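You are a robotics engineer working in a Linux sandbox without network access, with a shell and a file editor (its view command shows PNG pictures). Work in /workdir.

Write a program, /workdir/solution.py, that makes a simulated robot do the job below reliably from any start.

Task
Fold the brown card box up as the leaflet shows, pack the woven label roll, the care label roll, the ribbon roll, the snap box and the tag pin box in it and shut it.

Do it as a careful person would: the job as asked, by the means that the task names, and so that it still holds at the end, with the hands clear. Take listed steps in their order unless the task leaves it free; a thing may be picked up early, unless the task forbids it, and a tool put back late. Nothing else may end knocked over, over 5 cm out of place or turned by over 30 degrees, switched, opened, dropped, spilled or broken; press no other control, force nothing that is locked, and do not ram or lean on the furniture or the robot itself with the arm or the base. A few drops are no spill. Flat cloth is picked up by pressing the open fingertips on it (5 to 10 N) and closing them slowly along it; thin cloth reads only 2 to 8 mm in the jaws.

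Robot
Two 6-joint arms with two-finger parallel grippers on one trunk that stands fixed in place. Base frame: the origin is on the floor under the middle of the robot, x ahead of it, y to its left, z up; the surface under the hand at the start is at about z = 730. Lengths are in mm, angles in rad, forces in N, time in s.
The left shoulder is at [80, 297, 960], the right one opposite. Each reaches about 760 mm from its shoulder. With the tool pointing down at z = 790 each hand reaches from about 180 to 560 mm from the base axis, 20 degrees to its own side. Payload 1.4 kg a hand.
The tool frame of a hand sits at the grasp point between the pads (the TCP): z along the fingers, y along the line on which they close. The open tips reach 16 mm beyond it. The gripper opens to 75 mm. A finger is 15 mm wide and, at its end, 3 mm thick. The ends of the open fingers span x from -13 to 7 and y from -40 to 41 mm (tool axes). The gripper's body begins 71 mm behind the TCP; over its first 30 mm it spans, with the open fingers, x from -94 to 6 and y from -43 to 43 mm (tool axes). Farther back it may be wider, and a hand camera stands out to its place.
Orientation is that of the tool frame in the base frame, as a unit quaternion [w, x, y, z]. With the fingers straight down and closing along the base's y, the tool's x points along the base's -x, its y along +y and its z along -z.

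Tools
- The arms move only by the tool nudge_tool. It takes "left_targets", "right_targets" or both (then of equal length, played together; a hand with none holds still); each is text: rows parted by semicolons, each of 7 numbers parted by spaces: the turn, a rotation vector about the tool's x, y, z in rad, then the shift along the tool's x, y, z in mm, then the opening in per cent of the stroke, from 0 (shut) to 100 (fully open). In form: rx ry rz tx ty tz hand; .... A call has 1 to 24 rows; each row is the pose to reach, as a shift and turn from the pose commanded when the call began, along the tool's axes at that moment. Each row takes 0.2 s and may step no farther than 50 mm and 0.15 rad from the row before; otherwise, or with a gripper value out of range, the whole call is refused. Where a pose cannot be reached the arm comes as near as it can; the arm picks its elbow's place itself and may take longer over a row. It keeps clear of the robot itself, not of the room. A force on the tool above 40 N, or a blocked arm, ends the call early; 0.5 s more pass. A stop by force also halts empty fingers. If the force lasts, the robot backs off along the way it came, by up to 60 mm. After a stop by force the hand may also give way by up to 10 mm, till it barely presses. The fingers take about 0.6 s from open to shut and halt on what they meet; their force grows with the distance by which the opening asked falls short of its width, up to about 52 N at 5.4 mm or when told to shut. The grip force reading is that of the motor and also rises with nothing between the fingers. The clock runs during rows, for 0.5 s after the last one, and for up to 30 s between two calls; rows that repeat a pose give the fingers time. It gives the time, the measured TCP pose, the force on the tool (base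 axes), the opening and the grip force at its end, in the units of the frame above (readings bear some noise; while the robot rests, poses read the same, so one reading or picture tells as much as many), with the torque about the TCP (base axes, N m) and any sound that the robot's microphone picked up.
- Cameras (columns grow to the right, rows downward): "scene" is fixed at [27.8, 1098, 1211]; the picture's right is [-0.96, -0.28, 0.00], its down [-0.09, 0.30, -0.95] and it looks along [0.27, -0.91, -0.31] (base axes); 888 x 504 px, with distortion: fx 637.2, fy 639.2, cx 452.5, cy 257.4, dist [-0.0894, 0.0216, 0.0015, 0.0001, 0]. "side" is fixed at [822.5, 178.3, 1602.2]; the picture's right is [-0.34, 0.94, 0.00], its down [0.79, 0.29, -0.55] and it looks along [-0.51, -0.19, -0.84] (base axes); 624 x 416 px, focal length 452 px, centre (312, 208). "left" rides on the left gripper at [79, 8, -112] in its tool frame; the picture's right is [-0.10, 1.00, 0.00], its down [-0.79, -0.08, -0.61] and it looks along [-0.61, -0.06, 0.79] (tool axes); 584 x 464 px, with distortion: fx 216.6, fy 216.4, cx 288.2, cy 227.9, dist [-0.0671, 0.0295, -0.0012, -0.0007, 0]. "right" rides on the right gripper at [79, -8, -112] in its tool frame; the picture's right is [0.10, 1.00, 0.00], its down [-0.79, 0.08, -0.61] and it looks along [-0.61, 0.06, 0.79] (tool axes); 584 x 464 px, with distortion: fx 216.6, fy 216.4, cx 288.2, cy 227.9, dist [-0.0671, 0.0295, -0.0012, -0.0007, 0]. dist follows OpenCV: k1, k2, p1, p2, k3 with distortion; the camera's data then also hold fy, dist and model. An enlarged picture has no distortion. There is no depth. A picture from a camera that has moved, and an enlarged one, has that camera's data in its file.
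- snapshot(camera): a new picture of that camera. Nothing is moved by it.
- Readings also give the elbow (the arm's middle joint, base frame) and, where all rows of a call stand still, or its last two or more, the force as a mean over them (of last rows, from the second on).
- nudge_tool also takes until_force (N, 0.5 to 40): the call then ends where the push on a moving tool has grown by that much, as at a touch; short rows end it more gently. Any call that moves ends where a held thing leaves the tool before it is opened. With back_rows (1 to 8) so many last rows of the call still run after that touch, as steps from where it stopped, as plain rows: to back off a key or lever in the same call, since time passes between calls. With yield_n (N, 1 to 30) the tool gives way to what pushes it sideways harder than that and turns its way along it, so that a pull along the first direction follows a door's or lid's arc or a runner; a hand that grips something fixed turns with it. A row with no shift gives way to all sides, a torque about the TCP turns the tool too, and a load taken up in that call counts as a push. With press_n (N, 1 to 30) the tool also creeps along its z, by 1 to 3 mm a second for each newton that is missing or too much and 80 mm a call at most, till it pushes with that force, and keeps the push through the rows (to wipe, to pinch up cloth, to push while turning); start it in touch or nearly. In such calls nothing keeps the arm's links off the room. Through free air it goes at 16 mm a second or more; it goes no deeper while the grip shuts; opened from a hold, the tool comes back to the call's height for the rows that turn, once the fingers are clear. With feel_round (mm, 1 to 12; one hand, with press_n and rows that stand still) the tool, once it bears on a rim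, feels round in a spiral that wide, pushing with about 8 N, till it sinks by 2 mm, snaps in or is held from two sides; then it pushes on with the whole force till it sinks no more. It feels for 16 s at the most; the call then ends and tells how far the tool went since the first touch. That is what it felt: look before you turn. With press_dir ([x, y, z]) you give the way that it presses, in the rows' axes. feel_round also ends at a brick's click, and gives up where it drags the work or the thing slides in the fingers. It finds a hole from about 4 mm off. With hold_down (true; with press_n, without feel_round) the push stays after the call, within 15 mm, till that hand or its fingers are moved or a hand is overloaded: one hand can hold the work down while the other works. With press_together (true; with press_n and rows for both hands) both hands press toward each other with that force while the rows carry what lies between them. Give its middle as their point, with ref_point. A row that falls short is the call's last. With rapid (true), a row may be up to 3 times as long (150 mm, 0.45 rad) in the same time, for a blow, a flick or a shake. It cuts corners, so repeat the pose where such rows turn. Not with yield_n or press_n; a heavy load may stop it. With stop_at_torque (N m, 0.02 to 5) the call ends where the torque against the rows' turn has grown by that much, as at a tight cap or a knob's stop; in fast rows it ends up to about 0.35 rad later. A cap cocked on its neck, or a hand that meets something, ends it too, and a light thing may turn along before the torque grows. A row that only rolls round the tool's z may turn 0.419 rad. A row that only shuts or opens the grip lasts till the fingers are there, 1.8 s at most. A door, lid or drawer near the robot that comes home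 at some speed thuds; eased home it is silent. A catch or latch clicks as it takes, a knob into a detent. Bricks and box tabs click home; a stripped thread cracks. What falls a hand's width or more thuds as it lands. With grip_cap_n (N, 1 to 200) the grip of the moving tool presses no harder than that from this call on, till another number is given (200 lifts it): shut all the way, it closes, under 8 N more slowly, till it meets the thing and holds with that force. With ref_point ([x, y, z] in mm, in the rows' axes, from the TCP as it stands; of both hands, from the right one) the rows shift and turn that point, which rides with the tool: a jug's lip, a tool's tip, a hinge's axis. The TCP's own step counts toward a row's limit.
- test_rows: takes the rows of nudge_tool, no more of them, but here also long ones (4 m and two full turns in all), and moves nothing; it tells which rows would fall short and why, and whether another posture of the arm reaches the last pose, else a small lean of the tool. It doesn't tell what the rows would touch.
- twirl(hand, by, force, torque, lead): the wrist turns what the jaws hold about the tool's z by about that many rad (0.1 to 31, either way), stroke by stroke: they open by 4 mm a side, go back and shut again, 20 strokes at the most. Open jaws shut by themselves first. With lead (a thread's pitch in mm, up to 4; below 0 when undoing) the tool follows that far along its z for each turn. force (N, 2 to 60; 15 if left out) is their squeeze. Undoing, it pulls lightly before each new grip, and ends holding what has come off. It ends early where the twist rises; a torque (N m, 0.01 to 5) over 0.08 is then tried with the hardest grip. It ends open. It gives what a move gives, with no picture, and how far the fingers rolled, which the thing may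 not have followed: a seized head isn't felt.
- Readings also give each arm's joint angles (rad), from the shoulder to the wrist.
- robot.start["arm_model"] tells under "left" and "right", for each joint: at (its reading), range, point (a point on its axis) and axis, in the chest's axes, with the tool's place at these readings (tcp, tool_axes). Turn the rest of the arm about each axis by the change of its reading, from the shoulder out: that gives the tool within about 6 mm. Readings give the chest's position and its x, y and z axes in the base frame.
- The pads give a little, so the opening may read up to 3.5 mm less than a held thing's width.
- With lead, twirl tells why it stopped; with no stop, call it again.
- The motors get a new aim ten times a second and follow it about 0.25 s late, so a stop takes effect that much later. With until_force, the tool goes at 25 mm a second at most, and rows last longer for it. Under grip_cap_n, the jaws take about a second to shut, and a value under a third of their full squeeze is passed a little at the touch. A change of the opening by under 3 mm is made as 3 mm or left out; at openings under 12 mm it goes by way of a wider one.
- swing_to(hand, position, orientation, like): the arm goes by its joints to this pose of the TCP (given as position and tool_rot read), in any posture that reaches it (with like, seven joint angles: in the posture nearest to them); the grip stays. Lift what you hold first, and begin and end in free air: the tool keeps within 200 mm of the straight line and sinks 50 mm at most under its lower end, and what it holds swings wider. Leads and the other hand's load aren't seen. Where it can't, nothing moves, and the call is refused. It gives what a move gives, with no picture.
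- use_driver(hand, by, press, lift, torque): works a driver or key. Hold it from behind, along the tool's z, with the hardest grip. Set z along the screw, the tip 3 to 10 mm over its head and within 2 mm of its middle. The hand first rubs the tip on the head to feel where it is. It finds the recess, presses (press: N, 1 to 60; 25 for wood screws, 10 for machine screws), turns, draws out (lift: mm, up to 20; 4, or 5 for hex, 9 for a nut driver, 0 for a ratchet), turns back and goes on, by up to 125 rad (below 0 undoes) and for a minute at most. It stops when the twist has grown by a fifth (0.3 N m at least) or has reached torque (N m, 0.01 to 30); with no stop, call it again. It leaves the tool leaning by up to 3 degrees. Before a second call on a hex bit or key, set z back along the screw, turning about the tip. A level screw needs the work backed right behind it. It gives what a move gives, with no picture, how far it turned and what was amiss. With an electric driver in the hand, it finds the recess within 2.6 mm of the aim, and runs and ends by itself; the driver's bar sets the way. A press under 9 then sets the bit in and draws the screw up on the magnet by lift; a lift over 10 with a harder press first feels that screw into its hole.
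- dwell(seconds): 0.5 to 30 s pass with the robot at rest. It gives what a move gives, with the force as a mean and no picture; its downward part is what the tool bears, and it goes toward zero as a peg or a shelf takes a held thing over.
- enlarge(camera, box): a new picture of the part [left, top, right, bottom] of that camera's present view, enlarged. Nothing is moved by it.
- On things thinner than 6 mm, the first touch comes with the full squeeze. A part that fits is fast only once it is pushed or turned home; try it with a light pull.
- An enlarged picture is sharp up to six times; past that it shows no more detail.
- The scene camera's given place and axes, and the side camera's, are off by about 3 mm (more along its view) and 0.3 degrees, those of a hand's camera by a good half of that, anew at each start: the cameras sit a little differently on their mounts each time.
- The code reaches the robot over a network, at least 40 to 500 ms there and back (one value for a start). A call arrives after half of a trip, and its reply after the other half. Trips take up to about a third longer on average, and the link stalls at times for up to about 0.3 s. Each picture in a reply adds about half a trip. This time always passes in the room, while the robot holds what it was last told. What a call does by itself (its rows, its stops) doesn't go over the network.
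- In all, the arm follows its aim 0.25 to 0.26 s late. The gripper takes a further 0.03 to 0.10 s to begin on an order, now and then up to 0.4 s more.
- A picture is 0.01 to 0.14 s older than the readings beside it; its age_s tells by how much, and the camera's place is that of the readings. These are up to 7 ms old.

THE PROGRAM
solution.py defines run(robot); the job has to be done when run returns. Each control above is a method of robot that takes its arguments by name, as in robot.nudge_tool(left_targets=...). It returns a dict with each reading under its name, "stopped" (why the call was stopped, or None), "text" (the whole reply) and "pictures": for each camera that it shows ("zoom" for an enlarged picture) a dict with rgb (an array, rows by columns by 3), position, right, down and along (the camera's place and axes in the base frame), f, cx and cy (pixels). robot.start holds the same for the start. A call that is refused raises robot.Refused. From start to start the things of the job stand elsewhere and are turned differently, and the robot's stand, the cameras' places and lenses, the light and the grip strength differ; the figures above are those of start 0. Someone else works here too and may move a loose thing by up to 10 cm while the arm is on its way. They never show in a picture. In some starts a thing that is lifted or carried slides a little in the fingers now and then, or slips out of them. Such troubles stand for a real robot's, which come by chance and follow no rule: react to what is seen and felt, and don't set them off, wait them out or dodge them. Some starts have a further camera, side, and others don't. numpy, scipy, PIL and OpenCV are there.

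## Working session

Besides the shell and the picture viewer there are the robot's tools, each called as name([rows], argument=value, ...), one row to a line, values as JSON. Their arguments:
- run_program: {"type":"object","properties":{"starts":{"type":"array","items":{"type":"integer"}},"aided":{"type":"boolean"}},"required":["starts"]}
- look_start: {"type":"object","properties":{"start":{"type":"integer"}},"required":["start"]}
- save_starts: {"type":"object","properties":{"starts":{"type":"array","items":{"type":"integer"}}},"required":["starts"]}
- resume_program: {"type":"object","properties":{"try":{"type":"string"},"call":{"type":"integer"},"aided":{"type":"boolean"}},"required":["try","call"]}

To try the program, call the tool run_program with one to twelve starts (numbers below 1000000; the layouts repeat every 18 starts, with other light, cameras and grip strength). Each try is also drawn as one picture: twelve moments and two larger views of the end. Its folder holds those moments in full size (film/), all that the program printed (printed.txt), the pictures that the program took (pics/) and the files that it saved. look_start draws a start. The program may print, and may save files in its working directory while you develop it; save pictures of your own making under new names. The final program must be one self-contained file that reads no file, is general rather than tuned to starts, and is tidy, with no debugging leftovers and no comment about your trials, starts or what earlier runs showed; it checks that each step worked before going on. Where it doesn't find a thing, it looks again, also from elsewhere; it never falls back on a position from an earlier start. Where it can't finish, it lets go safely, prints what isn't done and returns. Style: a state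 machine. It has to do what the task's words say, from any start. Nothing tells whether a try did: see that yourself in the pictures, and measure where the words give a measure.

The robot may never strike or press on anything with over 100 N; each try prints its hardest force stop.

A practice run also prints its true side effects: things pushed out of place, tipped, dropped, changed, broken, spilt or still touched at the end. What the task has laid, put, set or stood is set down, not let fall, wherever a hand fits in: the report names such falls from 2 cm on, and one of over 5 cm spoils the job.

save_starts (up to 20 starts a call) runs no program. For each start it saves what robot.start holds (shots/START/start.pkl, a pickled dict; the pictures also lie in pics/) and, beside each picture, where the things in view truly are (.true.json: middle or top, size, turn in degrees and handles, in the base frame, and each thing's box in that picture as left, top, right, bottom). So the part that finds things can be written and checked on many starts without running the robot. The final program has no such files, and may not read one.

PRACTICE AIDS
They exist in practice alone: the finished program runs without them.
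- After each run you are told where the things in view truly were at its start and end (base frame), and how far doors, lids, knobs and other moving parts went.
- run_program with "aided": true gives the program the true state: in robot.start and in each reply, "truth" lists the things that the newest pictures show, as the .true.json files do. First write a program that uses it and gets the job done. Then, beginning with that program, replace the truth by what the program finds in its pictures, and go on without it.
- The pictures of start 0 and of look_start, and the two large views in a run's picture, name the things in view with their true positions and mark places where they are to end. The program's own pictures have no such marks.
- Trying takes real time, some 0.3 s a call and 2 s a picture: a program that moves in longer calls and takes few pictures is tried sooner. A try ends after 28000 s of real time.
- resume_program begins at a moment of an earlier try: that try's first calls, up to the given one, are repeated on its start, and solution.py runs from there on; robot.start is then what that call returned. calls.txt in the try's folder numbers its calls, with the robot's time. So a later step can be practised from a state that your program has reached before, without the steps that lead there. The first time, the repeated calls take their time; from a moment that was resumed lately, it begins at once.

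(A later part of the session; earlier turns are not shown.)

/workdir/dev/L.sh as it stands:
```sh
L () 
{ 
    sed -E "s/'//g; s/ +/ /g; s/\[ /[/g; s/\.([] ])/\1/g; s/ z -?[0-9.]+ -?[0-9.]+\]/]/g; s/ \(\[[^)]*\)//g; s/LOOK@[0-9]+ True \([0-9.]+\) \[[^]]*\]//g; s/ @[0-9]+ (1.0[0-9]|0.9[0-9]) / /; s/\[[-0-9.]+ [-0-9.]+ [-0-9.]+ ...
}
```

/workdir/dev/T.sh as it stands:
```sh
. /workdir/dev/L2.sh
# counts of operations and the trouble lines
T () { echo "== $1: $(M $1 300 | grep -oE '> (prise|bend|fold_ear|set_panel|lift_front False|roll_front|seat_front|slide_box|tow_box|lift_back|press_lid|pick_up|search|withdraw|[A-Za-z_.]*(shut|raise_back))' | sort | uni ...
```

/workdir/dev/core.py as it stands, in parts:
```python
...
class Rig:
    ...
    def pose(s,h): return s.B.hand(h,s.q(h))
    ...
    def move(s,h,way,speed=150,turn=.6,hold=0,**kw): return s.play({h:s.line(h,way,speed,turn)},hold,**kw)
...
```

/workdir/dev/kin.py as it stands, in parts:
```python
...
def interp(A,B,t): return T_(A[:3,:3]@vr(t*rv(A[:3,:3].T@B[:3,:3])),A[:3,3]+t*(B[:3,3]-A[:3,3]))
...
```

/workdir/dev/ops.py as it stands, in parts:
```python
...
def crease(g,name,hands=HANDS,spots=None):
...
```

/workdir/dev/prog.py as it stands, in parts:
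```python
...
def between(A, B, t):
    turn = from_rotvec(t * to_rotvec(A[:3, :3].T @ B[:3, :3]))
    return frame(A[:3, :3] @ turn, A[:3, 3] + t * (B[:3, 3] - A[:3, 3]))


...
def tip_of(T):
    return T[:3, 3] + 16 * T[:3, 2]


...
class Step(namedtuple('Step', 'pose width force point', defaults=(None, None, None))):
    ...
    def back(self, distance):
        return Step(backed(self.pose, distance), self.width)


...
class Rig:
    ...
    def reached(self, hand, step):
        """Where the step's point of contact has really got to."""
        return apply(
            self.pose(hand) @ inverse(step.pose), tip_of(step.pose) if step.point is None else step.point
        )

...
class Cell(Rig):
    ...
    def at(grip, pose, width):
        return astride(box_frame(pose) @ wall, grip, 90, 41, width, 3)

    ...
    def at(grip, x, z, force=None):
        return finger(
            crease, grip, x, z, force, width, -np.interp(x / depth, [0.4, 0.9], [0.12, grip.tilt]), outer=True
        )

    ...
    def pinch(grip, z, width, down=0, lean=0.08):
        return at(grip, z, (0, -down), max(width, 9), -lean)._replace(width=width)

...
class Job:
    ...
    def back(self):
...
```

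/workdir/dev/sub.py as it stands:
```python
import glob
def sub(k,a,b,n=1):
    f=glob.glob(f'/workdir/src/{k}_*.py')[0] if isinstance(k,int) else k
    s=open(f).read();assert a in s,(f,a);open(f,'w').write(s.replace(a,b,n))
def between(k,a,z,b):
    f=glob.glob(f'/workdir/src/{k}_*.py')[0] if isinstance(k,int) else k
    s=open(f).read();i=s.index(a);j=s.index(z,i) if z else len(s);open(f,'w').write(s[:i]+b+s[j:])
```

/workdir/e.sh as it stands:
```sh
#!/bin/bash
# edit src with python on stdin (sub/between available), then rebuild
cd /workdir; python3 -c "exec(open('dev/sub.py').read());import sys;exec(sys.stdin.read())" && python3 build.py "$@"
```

```bash
cd /workdir; cat src/4_rig.py; cat dev/tail.py; cat dev/L2.sh
```

```text
"§ Moving the soft arms"
class Step(namedtuple('Step','pose width force point',defaults=(None,None,None))):
    """A tool pose with the jaws' opening, and the force that the hand is to put on a point."""
    def wrench(self):
        if self.force is None: return np.zeros(6)
        point=tip_of(self.pose) if self.point is None else self.point
        return np.r_[self.force,np.cross((point-self.pose[:3,3])/1000,self.force)]
    def adding(self,force): return self._replace(force=force+(0 if self.force is None else self.force))
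    def slack(self): return self._replace(force=None)
    def up(self,height): return Step(raised(self.pose,height),self.width)
    def back(self,distance): return Step(backed(self.pose,distance),self.width)
Row=namedtuple('Row','q wrench width')
"# An arm whose command is much farther ahead of it than this counts as blocked."
MOST_LEAD=132
def rows_text(origin,poses,widths):
    rows=[]
    for T,width in zip(poses,widths):
        D=inverse(origin)@T;percent=np.clip(100*width/OPEN,0,100)
        rows.append(' '.join(f'{v:.5f}' for v in(*to_rotvec(D[:3,:3]),*D[:3,3],percent)))
    return '; '.join(rows)
def split_long_rows(last,targets):
    """Cut each hand's (pose, width) targets into rows that are short enough, keeping the hands in step."""
    rows={hand:[] for hand in targets};last=dict(last)
    for together in zip(*targets.values()):
        spans=np.array([apart(last[hand],T) for hand,(T,_) in zip(targets,together)])
        n=int((spans/[49,0.147]).max())+1
        for hand,(T,width) in zip(targets,together):
            rows[hand]+=[(between(last[hand],T,(i+1)/n),width) for i in range(n)];last[hand]=T
    return rows
class Rig:
    """Both arms. It keeps account of what was commanded, as all motion is relative to that."""
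    def __init__(self,robot):
        self.robot=robot;self.reply=robot.start;self.belief=Belief(robot.start)
        self.commanded={hand:read_pose(self.reply,hand) for hand in HANDS}
        self.wanted={hand:Row(self.joints(hand),np.zeros(6),OPEN) for hand in HANDS}
        self.heading={hand:np.zeros(6) for hand in HANDS}
        self.adrift=set();self.clicks=0
    def call(self,name,**arguments):
        try: reply=getattr(self.robot,name)(**arguments)
        except self.robot.Refused as refusal: raise Trouble(f'{name} was refused: {refusal}') from refusal
        if 'left_position' in reply: self.reply=reply
        self.clicks+=sum(line.count('click') for line in re.findall('heard:.*',reply['text']))
        return reply
    def snapshot(self,camera):
        return self.belief.picture(camera,self.call('snapshot',camera=camera)['pictures'][camera])
    def joints(self,hand):
        fine=solve_arm(hand,read_pose(self.reply,hand));coarse=np.delete(self.reply[hand+'_joint angles'],2)
        return fine if fine is not None and np.abs(fine-coarse).max()<0.004 else coarse
    def opening(self,hand): return self.reply[hand+'_gripper_width']
    def pose(self,hand): return self.belief.true_pose(hand,self.joints(hand))
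    def aim(self,hand): return self.belief.true_pose(hand,self.wanted[hand].q)
    def reached(self,hand,step):
        """Where the step's point of contact has really got to."""
        return apply(self.pose(hand)@inverse(step.pose),tip_of(step.pose) if step.point is None else step.point)
    def command_for(self,hand,row):
        """The pose to command so that the soft arm bears the row's load at the row's angles."""
        torques=load_torques(hand,row.q,row.wrench);give=torques/STIFFNESS
        friction=(FRICTION+LOAD_FRICTION*np.abs(torques-weight_torques(hand,row.q)))*self.heading[hand]+BIAS
        lead=apart(forward(hand,row.q+friction+give),forward(hand,row.q))[0]
        q=row.q+friction+give/max(1,lead/MOST_LEAD,np.abs(give).max()/0.45)
        return forward(hand,np.clip(q,JOINT_LOW+0.002,JOINT_HIGH-0.002))
    def rest_here(self,hands):
        """Give up the motion of hands whose call has ended early."""
        for hand in hands:
            self.adrift.add(hand);self.heading[hand]=np.zeros(6)
            self.wanted[hand]=Row(self.joints(hand),np.zeros(6),self.wanted[hand].width)
    def send(self,targets,carrying=False,**options):
        """Play (pose, width) targets. Card that slips from the jaws is no trouble; a carried item is.

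        After a stop both hands are commanded to where they are. A row that falls short is a call's last.
        """
        rows=split_long_rows(self.commanded,targets)
        while left:=len(next(iter(rows.values()))):
            n=-(-left//-(-left//24))
            texts={hand+'_targets':rows_text(self.commanded[hand],*zip(*rows[hand][:n])) for hand in rows}
            reply=self.call('nudge_tool',**texts,**options)
            if reply['stopped']:
                before=self.commanded;self.commanded={hand:read_pose(reply,hand) for hand in HANDS}
                if carrying or 'left the tool' not in reply['text']: self.rest_here(HANDS);raise Trouble(f"stopped: {reply['stopped']}")
                n=int(re.search(r'in row (\d+)',reply['text'])[1])-1;self.adrift=set(HANDS)
                rest={hand:rows.get(hand,[(before[hand],self.wanted[hand].width)]*left)[n:] for hand in HANDS}
                rows=split_long_rows(self.commanded,rest);continue
            short=re.search(r'as far as the arm can: row (\d+)',reply['text']);n=int(short[1]) if short else n
            self.commanded.update({hand:rows[hand][n-1][0] for hand in rows})
            if short: self.rest_here(rows);raise Trouble('a pose was out of reach')
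            rows={hand:rows[hand][n:] for hand in rows}
    def realign(self):
        """Give hands whose commanded pose is in doubt an absolute one. They must be in free air."""
        for hand in sorted(self.adrift):
            q=self.wanted[hand].q;T=forward(hand,q);turn=np.roll(Rotation.from_matrix(T[:3,:3]).as_quat(),1)
            self.adrift.discard(hand)
            self.call('swing_to',hand=hand,position=T[:3,3].tolist(),orientation=turn.tolist(),like=np.insert(q,2,0).tolist())
            self.commanded[hand]=T;self.heading[hand]=np.zeros(6)
    def play(self,paths,hold=0,**options):
        """Play each hand's rows together, and keep the last for hold more rows."""
        n=max(len(path) for path in paths.values())+hold;targets={hand:[] for hand in paths}
        for hand,path in paths.items():
            for row in path+path[-1:]*(n-len(path)):
                self.heading[hand]=np.clip(self.heading[hand]+(row.q-self.wanted[hand].q)/0.003,-1,1)
                self.wanted[hand]=row
                targets[hand].append((self.command_for(hand,row),row.width))
        self.send(targets,**options)
    def line(self,hand,steps,speed=80,turn=0.6):
        """Rows that go straight from step to step."""
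        rows=[];start=self.aim(hand);_,load,width=self.wanted[hand]
        for step in steps:
            width=width if step.width is None else step.width;change=step.wrench()-load;distance,angle=apart(start,step.pose)
            n=int(max(5*distance/speed,5*angle/turn,np.linalg.norm(change)/7)-1e-4)+1
            for t in np.arange(1,n+1)/n:
                q=self.belief.motor_angles(hand,between(start,step.pose,t))
                if joint_margin(q)<0: raise Trouble(f'the {hand} hand cannot reach {step.pose[:3,3].round()}')
                rows.append(Row(q,load+t*change,width))
            start,load=step.pose,load+change
        return rows
    def move(self,hand,steps,speed=80,turn=0.6,hold=0,**options):
        self.play({hand:self.line(hand,steps,speed,turn)},hold,**options)
    def move_both(self,steps,speed=80,hold=0,**options):
        self.play({hand:self.line(hand,steps[hand],speed) for hand in steps},hold,**options)
    def stay(self,hand,rows,**options): self.play({hand:[self.wanted[hand]]*rows},**options)
exec(open('/workdir/dev/hooks.py').read())
import pickle,functools,traceback
TRUE={'front wall':'front','wall top':'top','inner wall':'inner','back wall':'back','right lid wing':'right wing','left lid wing':'left wing','lid flap':'flap'}
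AB=lambda n:''.join(w[0] for w in n.split()) if ' ' in n else n
OFFS=[];TRUTH={};COUNT=[0];SHARES=[]
class Stop(BaseException): pass
_call=Rig.call
def call(s,name,**a):
    COUNT[0]+=1;r=_call(s,name,**a)
    if 'blocked' in str(r.get('stopped')):
        h='left' if 'left' in r['stopped'] else 'right';note('BLOCK',(100*(solve_arm(h,s.command_for(h,s.wanted[h]))-s.joints(h))).round(),(100*(s.wanted[h].q-s.joints(h))).round())
    if name=='nudge_tool':
        for h in HANDS:
            if h+'_targets' in a and np.abs(s.wanted[h].wrench).max()>8:
                v=np.array(a[h+'_targets'].split(';')[-1].split(),float);T=s.commanded[h]@twist_frame(v);q=solve_arm(h,T)
                if q is not None: OFFS.append(np.r_[COUNT[0],'blocked' in str(r.get('stopped')) and h in r['stopped'],q-s.joints(h),apart(T,read_pose(r,h)),r[h+'_contact_force'],s.wanted[h].wrench[:3]])
    if r.get('stopped'): note('STOP@%d'%COUNT[0],str(r['stopped'])[:40])
    if 'heard' in r['text']: note('@%d'%COUNT[0],*re.findall('heard:.*',r['text']))
    if 'short by' in r['text']: note('SHORT@%d'%COUNT[0],max(map(float,re.findall(r'short by ([\d.]+) mm',r['text'])),default=0))
    if name=='snapshot':
        for t in r.get('truth') or[]:
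            n=t['name']
            if n=='brown card box': TRUTH['box']=(COUNT[0],np.r_[t['centre'][:2],np.radians(t['yaw'])])
            elif 'now' in t and n.startswith('brown'): TRUTH[TRUE.get(n[15:],n[15:])]=(COUNT[0],t['now'])
            elif n in ITEMS: TRUTH[n]=(COUNT[0],np.r_[t['centre'],t['yaw'],t['tilt']])
    return r
Rig.call=call
def fresh(): return{k:v for k,(n,v) in TRUTH.items() if n>=COUNT[0]-1}
_picture=Belief.picture
def picture(s,camera,shot):
    p=_picture(s,camera,shot);p.shot=shot;return p
Belief.picture=picture
around(Belief,'align',lambda r,b,p:note(p.camera[0]+'%.2f'%SHARES[-1]))
around(Belief,'fit',lambda r,*a:SHARES.append(r))
def boxerr(b):
    t=fresh().get('box')
    return None if t is None else np.r_[b.part('box')[:2]-t[:2],np.degrees(wrap(b.part('box')[2]-t[2]))]
def dump(kind,s,pictures,**k):
    b=s.belief;shots=[(p.camera,{**p.shot,'rgb':cv2.imencode('.png',np.ascontiguousarray(p.shot['rgb']))[1]}) for p in pictures]
    return dict(kind=kind,mean=b.mean.copy(),cov=b.cov.copy(),mount=b.mount,shots=shots,truth=fresh(),places=s.places(),**k)
_settle=Cell.settle_on;INSIDE=[0]
def settle_on(s,pictures,*a,**k):
    if INSIDE[0]: return _settle(s,pictures,*a,**k)
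    d=dump('look',s,pictures);SHARES.clear();r=_settle(s,pictures,*a,**k);e=boxerr(s.belief)
    if r<0.7 or len(SHARES)>1 or e is not None and np.abs(e).max()>6: note('LOOK@%d'%COUNT[0],r,tuple(SHARES),e);pickle.dump(d,open('l%04d.pkl'%COUNT[0],'wb'))
    return r
Cell.settle_on=settle_on
_measure=Cell.measure;SHOWN={}
def measure(s,pictures,creases,least):
    b=s.belief;d=dump('measure',s,pictures,creases=creases,least=least);pickle.dump(d,open('m%04d.pkl'%COUNT[0],'wb'));t=fresh();SHARES.clear()
    if 'truth' in OPT:
        for k in CREASES:
            if k in t: b.expect(k,t[k],1.5)
    INSIDE[0]=1
    try: r=_measure(s,pictures,creases,least)
    finally: INSIDE[0]=0
    flush();e=boxerr(b);A=b.angles()
    note('  @%d'%COUNT[0],'' if r else 'FAIL','%.2f'%SHARES[-1],'%.0f,%.0f,%.0f'%(*b.part('box')[:2],np.degrees(b.part('box')[2])),'' if e is None or np.abs(e).max()<5 else e)
    for k in CREASES:
        if k in creases or k in t and abs(t[k]-A[k])>5 or abs(t.get(k,A[k])-SHOWN.get(k,0))>4: note(AB(k)+'=%.0f'%A[k]+('/%.0f'%t[k] if k in t else ''));SHOWN[k]=t.get(k,A[k])
    return r
Cell.measure=measure
_spot=spot_items
def spot_items(cell,p,names,middle,half):
    r=_spot(cell,p,names,middle,half);t=fresh();bad=False
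    for n in names:
        if n in r and n in t:
            e=r[n][1][:2,3]-t[n][:2];dy=0 if ITEMS[n].is_round else np.degrees(wrap(2*(yaw_of(r[n][1])-np.radians(t[n][3]))))/2
            if np.abs(e).max()>8 or abs(dy)>7: note('ITEM@%d'%COUNT[0],AB(n),r[n][0],e,dy)
        elif n not in r and half[0]<200: note('MISS@%d'%COUNT[0],AB(n))
    pickle.dump(dump('items',cell,[p],names=names,middle=middle,half=half),open('i%04d.pkl'%COUNT[0],'wb'))
    return r
Cell.note=(lambda f:lambda s,n,p:(f(s,n,p),n in s.packed and np.abs(s.packed[n][:2,3]-SHOWN.get(n,999)).max()>3 and(note(AB(n),s.packed[n][:2,3].round()),SHOWN.update({n:s.packed[n][:2,3]}))))(Cell.note)
KEYS='commanded heading adrift near_edge far_bound right_bound left_bound items packed variety'.split()
def save(j,name):
    c=j.cell;d={k:getattr(c,k) for k in KEYS};r={k:v for k,v in c.reply.items() if k.startswith(HANDS) or k=='t'}
    d.update(clicks=c.clicks,wanted={h:tuple(w) for h,w in c.wanted.items()},hold=c.hold and tuple(c.hold),reply=r,mean=c.belief.mean,cov=c.belief.cov,mount=c.belief.mount,tries=dict(j.tries),prised=j.prised,in_doubt=j.in_doubt,stage=j.stage,state=name,count=COUNT[0])
    pickle.dump(d,open('s%04d.pkl'%COUNT[0],'wb'))
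def state(name):
    f=getattr(Job,name)
    @functools.wraps(f)
    def g(j):
        flush();save(j,name);note('[%d]'%COUNT[0])
        if name==OPT.get('until') or COUNT[0]>int(OPT.get('calls',1500)): raise Stop
        try: return f(j)
        finally: flush()
    setattr(Job,name,g)
for _n in'survey clear sides ears front cover back pack shut check'.split(): state(_n)
if 'extra' in OPT: exec(open('/workdir/dev/'+OPT['extra']).read())
def run(robot):
    d=pickle.load(open(OPT['resume'],'rb')) if 'resume' in OPT else None
    if d:
        class Proxy:
            start=pickle.load(open('/workdir/shots/0/start.pkl','rb'))
            def __getattr__(s,k): return getattr(robot,k)
        j=Job(Proxy());c=j.cell;b=c.belief
        for k in KEYS+['reply']: setattr(c,k,d[k])
        c.wanted={h:Row(*w) for h,w in d['wanted'].items()};c.hold=d['hold'] and Hold(*d['hold']);b.mean,b.cov,b.mount=d['mean'],d['cov'],d['mount']
        j.tries=Counter(d['tries']);j.prised=d['prised'];j.in_doubt=d['in_doubt'];j.stage=d.get('stage');c.clicks=d.get('clicks',0);j.state=getattr(j,d['state']);COUNT[0]=d['count'];SHOWN.update(b.angles())
    else: j=Job(robot)
    try: j.run();flush();print('DONE',COUNT[0],j.cell.reply.get('t'))
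    except GiveUp as e: flush();j.abandon(e)
    except Stop: flush();print('stopped at',COUNT[0])
    except Exception: flush();print(''.join(traceback.format_exc().splitlines(True)[-10:]))
    np.save('offs.npy',np.array(OFFS));print(' '*2500)
_prise=prise;_pl=Rig.play;INP=[0]
def prise(cell,name):
    INP[0]=1
    try: return _prise(cell,name)
    finally: INP[0]=0
def play_(s,paths,*a,**k):
    _pl(s,paths,*a,**k)
    if INP[0]:
        for h in paths:
            if s.wanted[h].wrench[2]<-5: note('(%.1f z%.0f w%.0f)'%(np.degrees(s.pose(h)[2,1]-s.aim(h)[2,1])*np.sign(s.aim(h)[:3,1]@(s.aim(h)[:3,3]-s.belief.box()@[0,0,0,1]@np.eye(4)[:,:3])),tip_of(s.pose(h))[2]-tip_of(s.aim(h))[2],s.opening(h)))
Rig.play=play_
if 'trace' in OPT:
    WATCH=OPT['trace'].split(',');_play=Rig.play
    def play(s,paths,*a,**k):
        n=int(OPT.get('split',999));m=max(map(len,paths.values()))
        if m>n and any(s.aim(h)[2,3]<TABLE+60 and s.belief.true_pose(h,paths[h][-1].q)[2,3]<TABLE+60 for h in paths):
            play(s,{h:p[:n] for h,p in paths.items()},**k);return play(s,{h:p[n:] or p[-1:] for h,p in paths.items()},*a,**k)
        _play(s,paths,*a,**k);low=[h for h in paths if s.pose(h)[2,3]<TABLE+int(OPT.get('low',85))]
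        if not low or COUNT[0]<int(OPT.get('from',0)): return
        flush();Bi=inverse(s.belief.box());n=COUNT[0];s.call('snapshot',camera=OPT.get('cam',low[0]));t=fresh()
        f=lambda v:','.join('%.0f'%x for x in v)
        print('   %d'%n,*['%s=%.0f'%(w,v) for w in WATCH for k,v in t.items() if AB(k)==w],*['| %s %s want %s w%.0f g%.0f F%s m%s'%(h[0],f(apply(Bi,tip_of(s.pose(h)))),f(apply(Bi,tip_of(s.aim(h)))),s.opening(h),s.reply[h+'_grip_force'],f(Bi[:3,:3]@s.wanted[h].wrench[:3]),f(Bi[:3,:3]@s.reply[h+'_contact_force'])) for h in low[:int(OPT.get('hands',1))]])
    Rig.play=play

if 'run_x' in globals(): run=run_x
around(None,'find_table_edge',lambda r,*a:note('edge',r))
GAPS=[];around(Cell,'routes',lambda r,*a:GAPS.append(max(x.gap for x in r)))
def gapnote(r,*a):
    if min(GAPS,default=9)<3: note('GAP@%d'%COUNT[0],round(min(GAPS)))
    GAPS.clear()
around(Cell,"travel",gapnote)
. /workdir/dev/L.sh
M () { L $1 400 | sed -E 's/\(-?[0-9.]+ z-?[0-9]+ w([0-9]+)\)/\1/g; s/stopped in row ([0-9]+) \(([lr])[a-z]* hand\): /r\1\2 /g; s/\(the readings are.*//; s/ +/ /g' | cut -c1-${2:-210}; }
```

```bash
cd /workdir; grep -n "for width in" v/src1*/6_folding.py v/*.py 2>/dev/null | cut -c1-140
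```

```text
v/src17/6_folding.py:297:    for width in(26,21,16,11,3):
v/cand1.py:758:            for width in (max(0.8, reach / 2.5), max(0.8, reach / 4.5)):
v/cand1.py:2370:    for width in (26, 21, 16, 11, 3):
v/checkpoint1.py:758:            for width in (max(0.8, reach / 2.5), max(0.8, reach / 4.5)):
v/checkpoint1.py:2370:    for width in (26, 21, 16, 11, 3):
```

```bash
cd /workdir; . dev/T.sh; for r in runs/126_* runs/131_*; do echo "== $r"; M $r 260 | grep -A1 -E "roll_front" | grep -v '^--' | cut -c1-200; done
```

```text
== runs/126_start37
[353]> roll_front L s25 (-15,0,1,0) R s15 gap40 STOP@365 r2l the held t 378,12,183 rs=89 ls=89 front=89/90 top=68/70 inner=87/108
> seat_front L s25 (0,0,1) 378,12,183 front=89/90 top=88/70 inner=91/107
[392]> roll_front L s25 (0,0,1,0) R s15 gap36 STOP@400 r3l the held t @406 heard: click, click STOP@408 r2r the force
front: stopped: r2r the force on the tool passed its limit at 40 N 
== runs/126_start38
[335]> roll_front L s25 (0,0,1,0) R s18 gap35 LOOK@338 0.741 (0.741) 376,12,-176 rs=84 ls=84 front=51/52 top=15/56 inner=55/9
[361]> roll_front L s25 (0,0,1,0) R s18 gap35 STOP@373 r3l the held t STOP@376 r3l the held t @379 heard: click, click 378,12,-176 rs=89/89 ls=90/89 lfe=90 front=89/89 top=68/80 inner=85/99
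> seat_front L s25 (0,0.2,1) 379,13,-176 front=89/89 top=88/90 inner=91/90
== runs/126_start39
[336]> roll_front L s-4 (0,0,1,0) R s15 gap24 STOP@349 r3l the held t @356 heard: click, click 382,32,184 ls=91 lfe=90 front=88/90 top=65/80 inner=89/99
> seat_front L s25 (0,0,1) 382,33,184 front=88/89 top=88/90 inner=91/89
== runs/126_start40
[280]> roll_front L s25 (-15,0,1,0) R s13 gap32 STOP@292 r2l the held t 377,13,183 rs=90 ls=90 lfe=80/90 front=88/90 top=65/70 inner=120/108
> seat_front L s25 (0,0,1) 377,13,183 front=88/90 top=88/70 inner=91/108
[319]> roll_front L s25 (0,0,1,0) R s13 gap24 STOP@327 r3l the held t STOP@329 r3l the held t @333 heard: click, click 378,12,183 front=88/90 top=67/79 inner=85/100
> seat_front L s25 (25,0,1) 378,12,183 front=88/89 top=88/90 inner=91/89
== runs/126_start41
[379]> roll_front L s25 (-15,0,1,0) R s12 gap35 LOOK@382 0.957 (0.957) STOP@387 r5l the held t STOP@392 r2l the held t @398 heard: click, click @407 0.89 374,11,183 lfe=90/90 front=100/89 top=12/83 in
> seat_front L s25 (0,0,1) LOOK@410 1 (1) 376,12,183 front=88/89 top=88/91 inner=91/88
== runs/126_start42
== runs/126_start43
[263]> roll_front L s25 (0,0,1,0) R s18 gap30 STOP@271 r5l the held t STOP@276 r2l the held t @284 heard: click, click 378,14,-175 ls=90 rfe=90 lfe=90/90 front=89/90 top=67/80 inner=86/99
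> seat_front L s25 (0,0,1) 379,15,-175 front=88/89 top=88/91 inner=91/88
== runs/126_start44
[330]> roll_front L s25 (0,0,1,0) R s14 gap26 STOP@342 r3l the held t @349 heard: click, click 385,29,186 ls=91 lfe=90/90 front=89/90 top=66/80 inner=85/99
> seat_front L s25 (0,0,1) 385,30,186 front=88/89 top=88/90 inner=91/89
== runs/126_start45
[282]> roll_front L s25 (0,0,1,0) R s21 gap35 LOOK@285 0.879 (0.879) @300 heard: click, click 377,13,184 rs=89/89 lfe=90/90 front=89/90 top=66/79 inner=87/100
> seat_front L s25 (0,0,1) LOOK@310 0.972 (0.972) 377,13,184 [6.9 0.7 1 ] ls=90 front=88/89 top=88/90 inner=91/89
== runs/126_start46
[395]> roll_front L s-11 (0,-0.15,1,0) R s3 gap11 LOOK@398 0.981 (0.981) [-9.9 2.6 0 ] 371,10,184 rs=84 ls=72 rfe=100/91 front=11/16 top=9/-0 inner=0/-0
[420]> lift_front False L s25 (15,0,1,0) R s25 gap41 LOOK@423 0.856 (0.856) 
[438]> roll_front L s-11 (-15,0,1,0) R s14 gap25 LOOK@441 0.948 (0.948) 374,3,182 rs=85 ls=73 rfe=100/91 front=16/19 top=1/-1 inner=4/-1
[463]> lift_front False L s25 (0,0,1,0) R s24 gap67 LOOK@466 0.969 (0.969) 
[481]> roll_front L s-11 (-15,0,1,0) R s15 gap24 LOOK@484 0.976 (0.976) STOP@500 r3l the held t 383,1,175 rs=84 ls=75 rfe=99/91 front=15/18 top=1/-1 inner=5/-0
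[509]> slide_box L s25 ((0,-20),left,0,0.25,6) R s25 ((0,200),right,0,0.25,12) gap80 LOOK@513 0.98 (0.98) [-9.8 0.7 -0.3] 379,14,181 rfe=99/91
[544]> roll_front L s11 (-15,0,1,0) R s13 gap24 LOOK@547 0.87 (0.87) 378,10,181 rs=85 ls=83 rfe=99/91 front=46/54 top=44/56 inner=25/2
[571]> roll_front L s25 (-15,0,1,0) R s13 gap24 LOOK@574 0.859 (0.859) STOP@578 r5l the held t STOP@583 r3l the held t 378,10,181 rs=86 ls=85 rfe=99/87 front=54/55 top=53/57 inner=60/58
[599]> roll_front L s25 (-15,0,1,0) R s13 gap24 LOOK@602 1 (1) STOP@606 r4l the held t @618 heard: click, click 379,8,180 ls=90 front=88/90 top=65/77 inner=88/102
> seat_front R s23 (25,-0.2,-1) LOOK@629 0.938 (0.938) 381,7,180 front=87/89 top=88/88 inner=91/91
== runs/131_start54
[329]> roll_front L s25 (-15,0,1,0) R s17 gap27 LOOK@332 0.971 (0.971) 377,4,184 [5.8 -2 -0 ] rs=85/84 ls=86 front=50/52 top=19/56 inner=49/4
[356]> roll_front L s25 (-15,0,1,0) R s18 gap27 LOOK@359 0.994 (0.994) [7.2 -2.2 0 ] STOP@367 r6l the held t STOP@369 r3l the held t @374 heard: click, click 377,6,184 rs=90/90 ls=91 lfe=90/90 front=8
> seat_front L s25 (0,0,1) LOOK@386 0.962 (0.962) 378,6,184 front=88/89 top=88/90 inner=91/89
== runs/131_start55
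[320]> roll_front L s25 (0,0,1,0) R s15 gap34 STOP@333 r2l the held t 378,12,184 rs=91 ls=91 front=89/90 top=82/79 inner=106/100
> seat_front L s25 (0,0,1) @355 heard: click, click 378,12,184 front=89/89 top=88/90 inner=91/89
== runs/131_start56
[280]> roll_front L s25 (0,0,1,0) R s18 gap34 377,12,-176 rs=84/84 ls=84 front=51/52 top=20/55 inner=49/8
[307]> roll_front L s25 (0,0,1,0) R s18 gap34 STOP@319 r2l the held t 378,14,-176 rs=90/90 ls=89 front=89/90 top=66/79 inner=121/100
> seat_front L s25 (25,0,1) @341 heard: click, click 378,14,-176 front=88/89 top=88/90 inner=91/89
== runs/131_start57
[271]> roll_front L s6 (-15,0,1,0) R s17 gap32 377,11,184 rs=85 ls=86 rfe=95/90 front=49/52 top=28/57 inner=45/9
[298]> roll_front L s25 (-15,0,1,0) R s17 gap32 STOP@308 r4l the held t STOP@310 r3l the held t 378,14,184 rs=91 ls=92 rfe=95/90 front=89/90 top=60/70 inner=121/108
> seat_front L s25 (0,0,1) 379,14,184 front=88/90 top=88/70 inner=91/108
[337]> roll_front L s25 (0,0,1,0) R s17 gap25 STOP@344 r3l the held t STOP@346 r3l the held t STOP@348 r3l the held t @352 heard: click, click 379,14,184 front=89/90 top=67/78 inner=86/100
> seat_front L s25 (25,0,1) 380,14,183 front=88/89 top=88/89 inner=91/90
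== runs/131_start58
[273]> roll_front L s25 (0,0,1,0) R s13 gap25 STOP@285 r3l the held t @290 heard: click, click 377,13,184 ls=92 front=89/89 top=66/81 inner=87/98
> seat_front L s25 (0,0,1) 377,13,184 front=88/89 top=88/90 inner=91/89
== runs/131_start59
[377]> roll_front L s25 (0,0,1,0) R s12 gap30 LOOK@380 0.98 (0.98) 373,6,184 rs=75 ls=81 front=56/57 top=29/40 inner=15/2
[404]> roll_front L s25 (0,0,1,0) R s12 gap29 LOOK@407 1 (1) STOP@416 r4l the held t 374,4,184 rs=75 ls=85 front=57/58 top=5/56 inner=59/2
[433]> roll_front L s25 (-15,0,1,0) R s12 gap39 LOOK@436 0.956 (0.956) 374,3,184 rs=75 ls=86 front=55/58 top=21/56 inner=45/2
[460]> roll_front L s25 (0,0,1,0) R s13 gap29 LOOK@463 0.983 (0.983) 376,2,184 rs=75 ls=86 front=56/58 top=2/56 inner=64/2
[486]> roll_front L s25 (15,0,1,0) R s13 gap25 LOOK@489 0.985 (0.985) STOP@498 r4l the held t 377,-1,184 rs=75 ls=86 front=55/58 top=17/56 inner=49/2
[515]> roll_front L s25 (0,0,1,0) R s13 gap33 LOOK@518 0.989 (0.989) 377,-2,184 rs=75 ls=86 front=54/58 top=19/56 inner=49/2
[541]> roll_front L s25 (0,0,1,0) R s13 gap33 LOOK@544 0.994 (0.994) 378,-2,184 rs=75 ls=86 front=55/58 top=19/56 inner=48/2
[567]> roll_front L s25 (-15,0,1,0) R s13 gap35 LOOK@570 1.01 (1.01) 378,-2,183 rs=75 ls=86 front=55/58 top=18/57 inner=48/2
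[592]> roll_front L s25 (0,0,1,0) R s14 gap33 LOOK@595 0.988 (0.988) 380,-3,183 rs=75 ls=86 front=54/58 top=19/57 inner=49/2
[618]> roll_front L s25 (15,0,1,0) R s14 gap31 LOOK@621 0.977 (0.977) 381,-2,184 rs=75 ls=85 front=55/58 top=18/57 inner=48/2
[643]> roll_front L s25 (0,0,1,0) R s14 gap33 LOOK@646 0.983 (0.983) 383,-4,184 rs=75 ls=86 front=53/58 top=29/57 inner=39/2
[668]> roll_front L s25 (0,0,1,0) R s14 gap33 LOOK@671 0.921 (0.921) STOP@679 r3l the held t 382,-5,184 rs=75 ls=86 front=55/58 top=23/57 inner=43/2
[696]> roll_front L s25 (0,0,1,0) R s14 gap34 LOOK@699 0.971 (0.971) 383,-6,184 rs=75 ls=86 front=54/58 top=19/57 inner=49/2
[721]Not done: could not lock the front wall (state front) The lid is open Still to pack: woven label roll, care label roll, ribbon roll, snap box, tag pin box.
== runs/131_start61
[272]> roll_front L s25 (0,0,1,0) R s18 gap29 STOP@285 r3l the held t @290 heard: click, click 376,13,-176 rs=89/89 rfe=90 front=88/89 top=68/80 inner=85/99
> seat_front L s25 (0,-0.2,1) 376,13,-176 front=88/89 top=88/91 inner=91/88
== runs/131_start62
[340]> roll_front L s25 (-15,0,1,0) R s17 gap32 STOP@354 r3l the held t 377,14,184 rs=85 ls=89 front=50/53 top=60/54 inner=55/62
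[370]> roll_front L s25 (-15,0,1,0) R s17 gap32 STOP@382 r3l the held t STOP@384 r3l the held t @388 heard: click, click 379,16,184 lfe=90/90 front=89/90 top=65/78 inner=87/100
> seat_front L s25 (0,0,1) 379,16,184 front=89/89 top=88/89 inner=91/90
== runs/131_start63
[259]> roll_front L s25 (0,0,1,0) R s20 gap34 LOOK@262 0.941 (0.941) STOP@271 r2l the held t @277 heard: click, click 378,17,185 ls=91 front=89/90 top=76/80 inner=77/99
> seat_front L s25 (0,0,1) LOOK@289 0.969 (0.969) 379,18,184 front=88/89 top=88/90 inner=91/89
== runs/131_start70
[260]> roll_front L s9 (-15,0,1,0) R s18 gap28 STOP@273 r3l the held t STOP@274 r1l the held t @279 heard: click, click 375,14,-176 ls=90 lfe=90/90 front=88/89 top=66/80 inner=87/99
> seat_front L s25 (0,0,1) 376,14,-176 front=88/89 top=88/90 inner=91/89
== runs/131_start83
[283]> roll_front R s25 (0,0,-1,0) L s9 gap24 STOP@295 r2r the held @301 heard: click, click 376,-11,-4 rs=92/91 front=89/89 top=87/80 inner=91/98
> seat_front R s25 (0,0,1) 377,-12,-4 front=89/89 top=88/90 inner=91/89
== runs/131_start84
[292]> roll_front L s25 (-15,0,1,0) R s13 gap23 STOP@305 r2l the held t @312 heard: click, click 378,19,-175 rs=90/90 front=88/90 top=67/80 inner=85/99
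> seat_front L s25 (25,0,1) 378,19,-175 front=88/89 top=88/90 inner=91/89
```

```bash
cd /workdir; cp -r src v/src18a; ./e.sh dev calls=440 resume=/workdir/runs/131_start59/s0433.pkl trace=front,top,inner,rs,ls,rfe,lfe split=30 cam=right low=130 hands=1 <<'EOF'
between(6,"    for width in(26,21,16,11,3):","    z=np.clip(tip_of(cell.pose(hand))[2]-crease[2,3],8,25)",'''    def close_to(width):
        """Close the pinch by a step, pressing the harder the more it lags. Returns that lag."""
        nonlocal down
        step=pinch(grip,np.interp(width,[17,38],[14,25]),width,down)
        cell.move(hand,[step],30,hold=2,grip_cap_n=55);lag=(cell.reached(hand,step)-step.point)[2]
        down=np.clip(down+0.2*lag,0,9)
        return lag
    if close_to(26)>16 and front<=80:
        "# The inner wall rests on ears that stick out. A press nearer to its edge sweeps them back."
        cell.move(hand,[at(grip,50,(-3,0),width,0.3) for width in(26,44,44)],40);down=5
        for width in(42,37,32,26): close_to(width)
    for width in(21,16,11,3): close_to(width)
''')
EOF
```

```text
3585 lines; long: []
```

resume_program(try="131_start59", call=433, aided=true)

```text
start 59: the program ran to its end; ended at 870 s after 74 calls; force stops 0; side effects: none; picture: runs/139_start59/film.png
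truly, at the start (base frame, mm): brown card box middle [327.0, 156.0, 731.0], turned 165.0 degrees; woven label roll middle [448.0, -174.0, 739.0], turned -93.0 degrees; brown card box inside top [327.0, 154.0, 733.0], turned 165.0 degrees; care label roll middle [504.0, -13.0, 740.0], turned 75.0 degrees; ribbon roll middle [549.0, 77.0, 738.0], turned 100.0 degrees; snap box middle [524.0, 168.0, 740.0], turned 53.0 degrees; tag pin box middle [537.0, 280.0, 740.0], turned 174.0 degrees; brown card box front wall middle [350.0, 242.0, 731.0], turned to -0.0 degrees (shut 90.0, open 0.0); brown card box wall top middle [356.0, 267.0, 731.0], turned to -0.0 degrees (shut 90.0, open 0.0); brown card box lid middle [283.0, -12.0, 731.0], turned to -0.0 degrees (shut 90.0, open 0.0); brown card box lid flap middle [263.0, -89.0, 731.0], turned to 0.0 degrees (shut 90.0, open 0.0); brown card box inner wall middle [363.0, 292.0, 731.0], turned to 0.0 degrees (shut 90.0, open 0.0); brown card box right front ear middle [235.0, 275.0, 731.0], turned to -0.0 degrees (shut 90.0, open 0.0); brown card box right lid wing middle [177.0, 13.0, 731.0], turned to 0.0 degrees (shut 90.0, open 0.0); brown card box right side middle [212.0, 186.0, 731.0], turned to 0.0 degrees (shut 90.0, open 0.0); brown card box left lid wing middle [387.0, -42.0, 731.0], turned to 0.0 degrees (shut 90.0, open 0.0)
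truly, at the end (base frame, mm): brown card box middle [385.0, 9.0, 732.0], turned -176.0 degrees; woven label roll middle [319.0, -360.0, 739.0], turned -93.0 degrees; brown card box inside top [385.0, 7.0, 733.0], turned -176.0 degrees; care label roll middle [380.0, -310.0, 740.0], turned 46.0 degrees; ribbon roll middle [561.0, -252.0, 738.0], turned 67.0 degrees; snap box middle [488.0, -298.0, 740.0], turned 0.0 degrees; tag pin box middle [537.0, 280.0, 740.0], turned 174.0 degrees; brown card box wall top middle [381.0, 72.0, 776.0], turned to 91.0 degrees (shut 90.0, open 0.0); brown card box right back ear middle [317.0, -56.0, 755.0], turned to 95.2 degrees (shut 90.0, open 0.0); brown card box left back ear middle [460.0, -50.0, 754.0], turned to 87.9 degrees (shut 90.0, open 0.0); brown card box back wall middle [391.0, -80.0, 732.0], turned to -0.2 degrees (shut 90.0, open 0.0); brown card box front wall middle [380.0, 76.0, 754.0], turned to 89.4 degrees (shut 90.0, open 0.0); brown card box inner wall middle [381.0, 69.0, 754.0], turned to 88.1 degrees (shut 90.0, open 0.0); brown card box left front ear middle [448.0, 77.0, 754.0], turned to 89.6 degrees (shut 90.0, open 0.0); brown card box right front ear middle [313.0, 68.0, 754.0], turned to 89.6 degrees (shut 90.0, open 0.0); brown card box lid middle [396.0, -164.0, 732.0], turned to -0.2 degrees (shut 90.0, open 0.0)
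truly, parts that move: brown card box front wall turns from 90 (shut) to 0 (open) degrees: -0 at the start, -0 to 91.1 on the way, 89.4 at the end; brown card box wall top turns from 90 (shut) to 0 (open) degrees: -0 at the start, -0 to 99.2 on the way, 91 at the end; brown card box lid turns from 90 (shut) to 0 (open) degrees: -0 at the start, -0.4 to -0 on the way, -0.2 at the end; brown card box lid flap turns from 90 (shut) to 0 (open) degrees: 0 at the start, 0 to 0 on the way, 0 at the end; brown card box inner wall turns from 90 (shut) to 0 (open) degrees: 0 at the start, 0 to 98.5 on the way, 88.1 at the end; brown card box right front ear turns from 90 (shut) to 0 (open) degrees: -0 at the start, -0 to 112.2 on the way, 89.6 at the end; brown card box right lid wing turns from 90 (shut) to 0 (open) degrees: 0 at the start, 0 to 0 on the way, 0 at the end; brown card box right side turns from 90 (shut) to 0 (open) degrees: 0 at the start, 0 to 91.7 on the way, 89.3 at the end
```

```bash
cd /workdir; cut -c1-170 runs/139_start59/printed.txt | head -50
```

```text
[433]
> roll_front L s25 (-15,0,1,0) R s12 ([375 -43 746 z 0.0 0.6],11.6) gap39
   434 front=58 top=56 inner=2 rs=75 ls=85 lfe=90 | l -15,-129,90 want -15,-129,90 w52 g0 F0,0,0 m-3,1,-1
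   436 front=58 top=56 inner=2 rs=75 ls=85 lfe=90 | l -15,-129,90 want -15,-129,90 w52 g0 F0,0,0 m-2,1,-1
LOOK@438 0.939 (0.939) [-7.9 -4.5 -0.5]
   439 front=57 top=56 inner=2 rs=75 ls=85 lfe=90 | l -15,-130,45 want -15,-129,45 w52 g0 F0,0,0 m-1,1,2
   441 front=91 top=67 inner=4 ls=86 rfe=110 lfe=101 | l -17,-42,50 want -15,-46,45 w52 g1 F0,4,0 m4,-6,3
   443 front=91 top=67 inner=4 ls=86 rfe=110 lfe=101 | l -17,-42,50 want -15,-46,45 w52 g1 F0,4,-1 m3,-5,5
   445 front=91 top=74 inner=6 ls=85 rfe=112 lfe=103 | l -19,-51,44 want -15,-52,45 w38 g3 F0,3,-7 m-2,1,6
   447 front=91 top=85 inner=7 ls=89 rfe=112 lfe=103 | l -18,-56,38 want -15,-58,39 w27 g4 F0,3,-11 m-1,-1,11
   449 front=91 top=91 inner=6 rs=92 rfe=110 lfe=99 | l -18,-60,36 want -15,-58,39 w27 g2 F0,3,-15 m-1,-3,14
   451 front=91 top=91 inner=6 rs=92 rfe=110 lfe=98 | l -18,-60,35 want -15,-58,39 w27 g4 F0,3,-19 m0,-2,18
   453 front=91 top=91 inner=6 rs=92 rfe=110 lfe=98 | l -18,-60,35 want -15,-58,39 w27 g3 F0,3,-19 m1,-2,17
   455 front=91 top=91 inner=6 rs=92 rfe=109 lfe=98 | r 3,41,0 want 0,38,1 w0 g0 F0,0,-12 m1,1,15
   457 front=91 top=91 inner=6 rs=92 rfe=109 lfe=98 | l -18,-59,44 want -15,-56,20 w26 g0 F0,0,-3 m2,-4,14
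   459 front=91 top=74 inner=5 ls=88 rfe=103 lfe=96 | l -18,-43,48 want -15,-48,44 w45 g1 F0,3,0 m5,-6,4
   461 front=91 top=93 inner=17 ls=91 rfe=98 lfe=97 | l -18,-46,34 want -15,-48,27 w42 g0 F0,0,-5 m2,-2,8
   463 front=91 top=93 inner=26 ls=92 rfe=96 lfe=96 | l -20,-50,31 want -15,-51,26 w37 g2 F0,0,-6 m-3,1,8
   465 front=91 top=99 inner=34 ls=92 rfe=93 lfe=93 | l -21,-53,25 want -15,-53,23 w32 g1 F0,0,-8 m-2,2,6
   467 front=91 top=98 inner=51 ls=92 rfe=92 lfe=92 | l -21,-57,19 want -15,-56,20 w24 g5 F0,0,-8 m-1,1,6
   469 front=91 top=96 inner=59 ls=91 rfe=92 lfe=92 | l -22,-58,19 want -15,-59,17 w22 g12 F0,0,-8 m-2,1,7
   471 front=91 top=81 inner=82 ls=91 rfe=93 lfe=93 | l -21,-58,19 want -15,-61,15 w18 g20 F0,0,-8 m-2,1,8
STOP@473 stopped in row 3 (left hand): the held t @473 heard: click, click
   474 front=89 top=82 inner=97 ls=90 rfe=90 lfe=90 | l -22,-63,14 want -15,-64,14 w11 g2 F0,0,-9 m-0,1,2
   476 front=90 top=82 inner=98 ls=90 rfe=90 lfe=90 | l -22,-62,14 want -15,-65,14 w9 g50 F0,0,-9 m1,-1,5
   478 front=91 top=83 inner=98 ls=90 rfe=90 lfe=90 | l -21,-62,13 want -15,-65,14 w11 g60 F0,0,-15 m4,-9,14
   480 front=91 top=82 inner=98 ls=90 rfe=90 lfe=90 | l -21,-61,20 want -15,-65,14 w10 g56 F0,0,-4 m3,-8,8
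   482 front=89 top=82 inner=97 rs=89 rfe=90 lfe=90 | l -19,-63,80 want -15,-64,80 w26 g0 F0,0,0 m0,-1,-1
   484 front=89 top=82 inner=97 rs=89 rfe=90 lfe=90 | r -1,39,64 want 0,38,66 w0 g0 F0,0,0 m1,1,-1
  @491  0.89 375,4,183 [-9.9 -5.2 -0.8] rs=89/89 ls=91/90 front=98/89 top=14/82 inner=0/97
> seat_front L s25 (0,-0.2,1)
   492 front=89 top=82 inner=97 rs=89 ls=90 rfe=90 lfe=90 | l 4,-63,92 want 0,-63,92 w0 g46 F0,0,0 m0,1,1
   494 front=89 top=82 inner=97 rs=89 ls=90 rfe=90 lfe=90 | l 2,-62,91 want 0,-63,92 w0 g46 F0,0,0 m0,0,3
LOOK@496 0.994 (0.994) [-9.8 -5.8 -1.1]
   497 front=89 top=82 inner=97 rs=89 ls=90 rfe=90 lfe=90 | l 2,-63,53 want 0,-63,54 w0 g46 F0,0,0 m-1,0,2
   499 front=89 top=82 inner=97 rs=89 ls=90 rfe=90 lfe=90 | l -3,-60,55 want -2,-62,55 w0 g46 F0,0,0 m2,-3,1
   501 front=89 top=91 inner=88 rs=89 ls=90 rfe=90 lfe=90 | l 2,-62,43 want -2,-62,48 w0 g46 F0,0,-25 m1,0,23
  @507  1.01 376,4,183 [-8.8 -4.7 -0.9] front=88/89 top=88/91 inner=91/88
[507]
stopped at 507
                                                                                                                                                                          
```

```bash
cd /workdir; python3 build.py dev calls=1500
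```

```text
3585 lines; long: []
```

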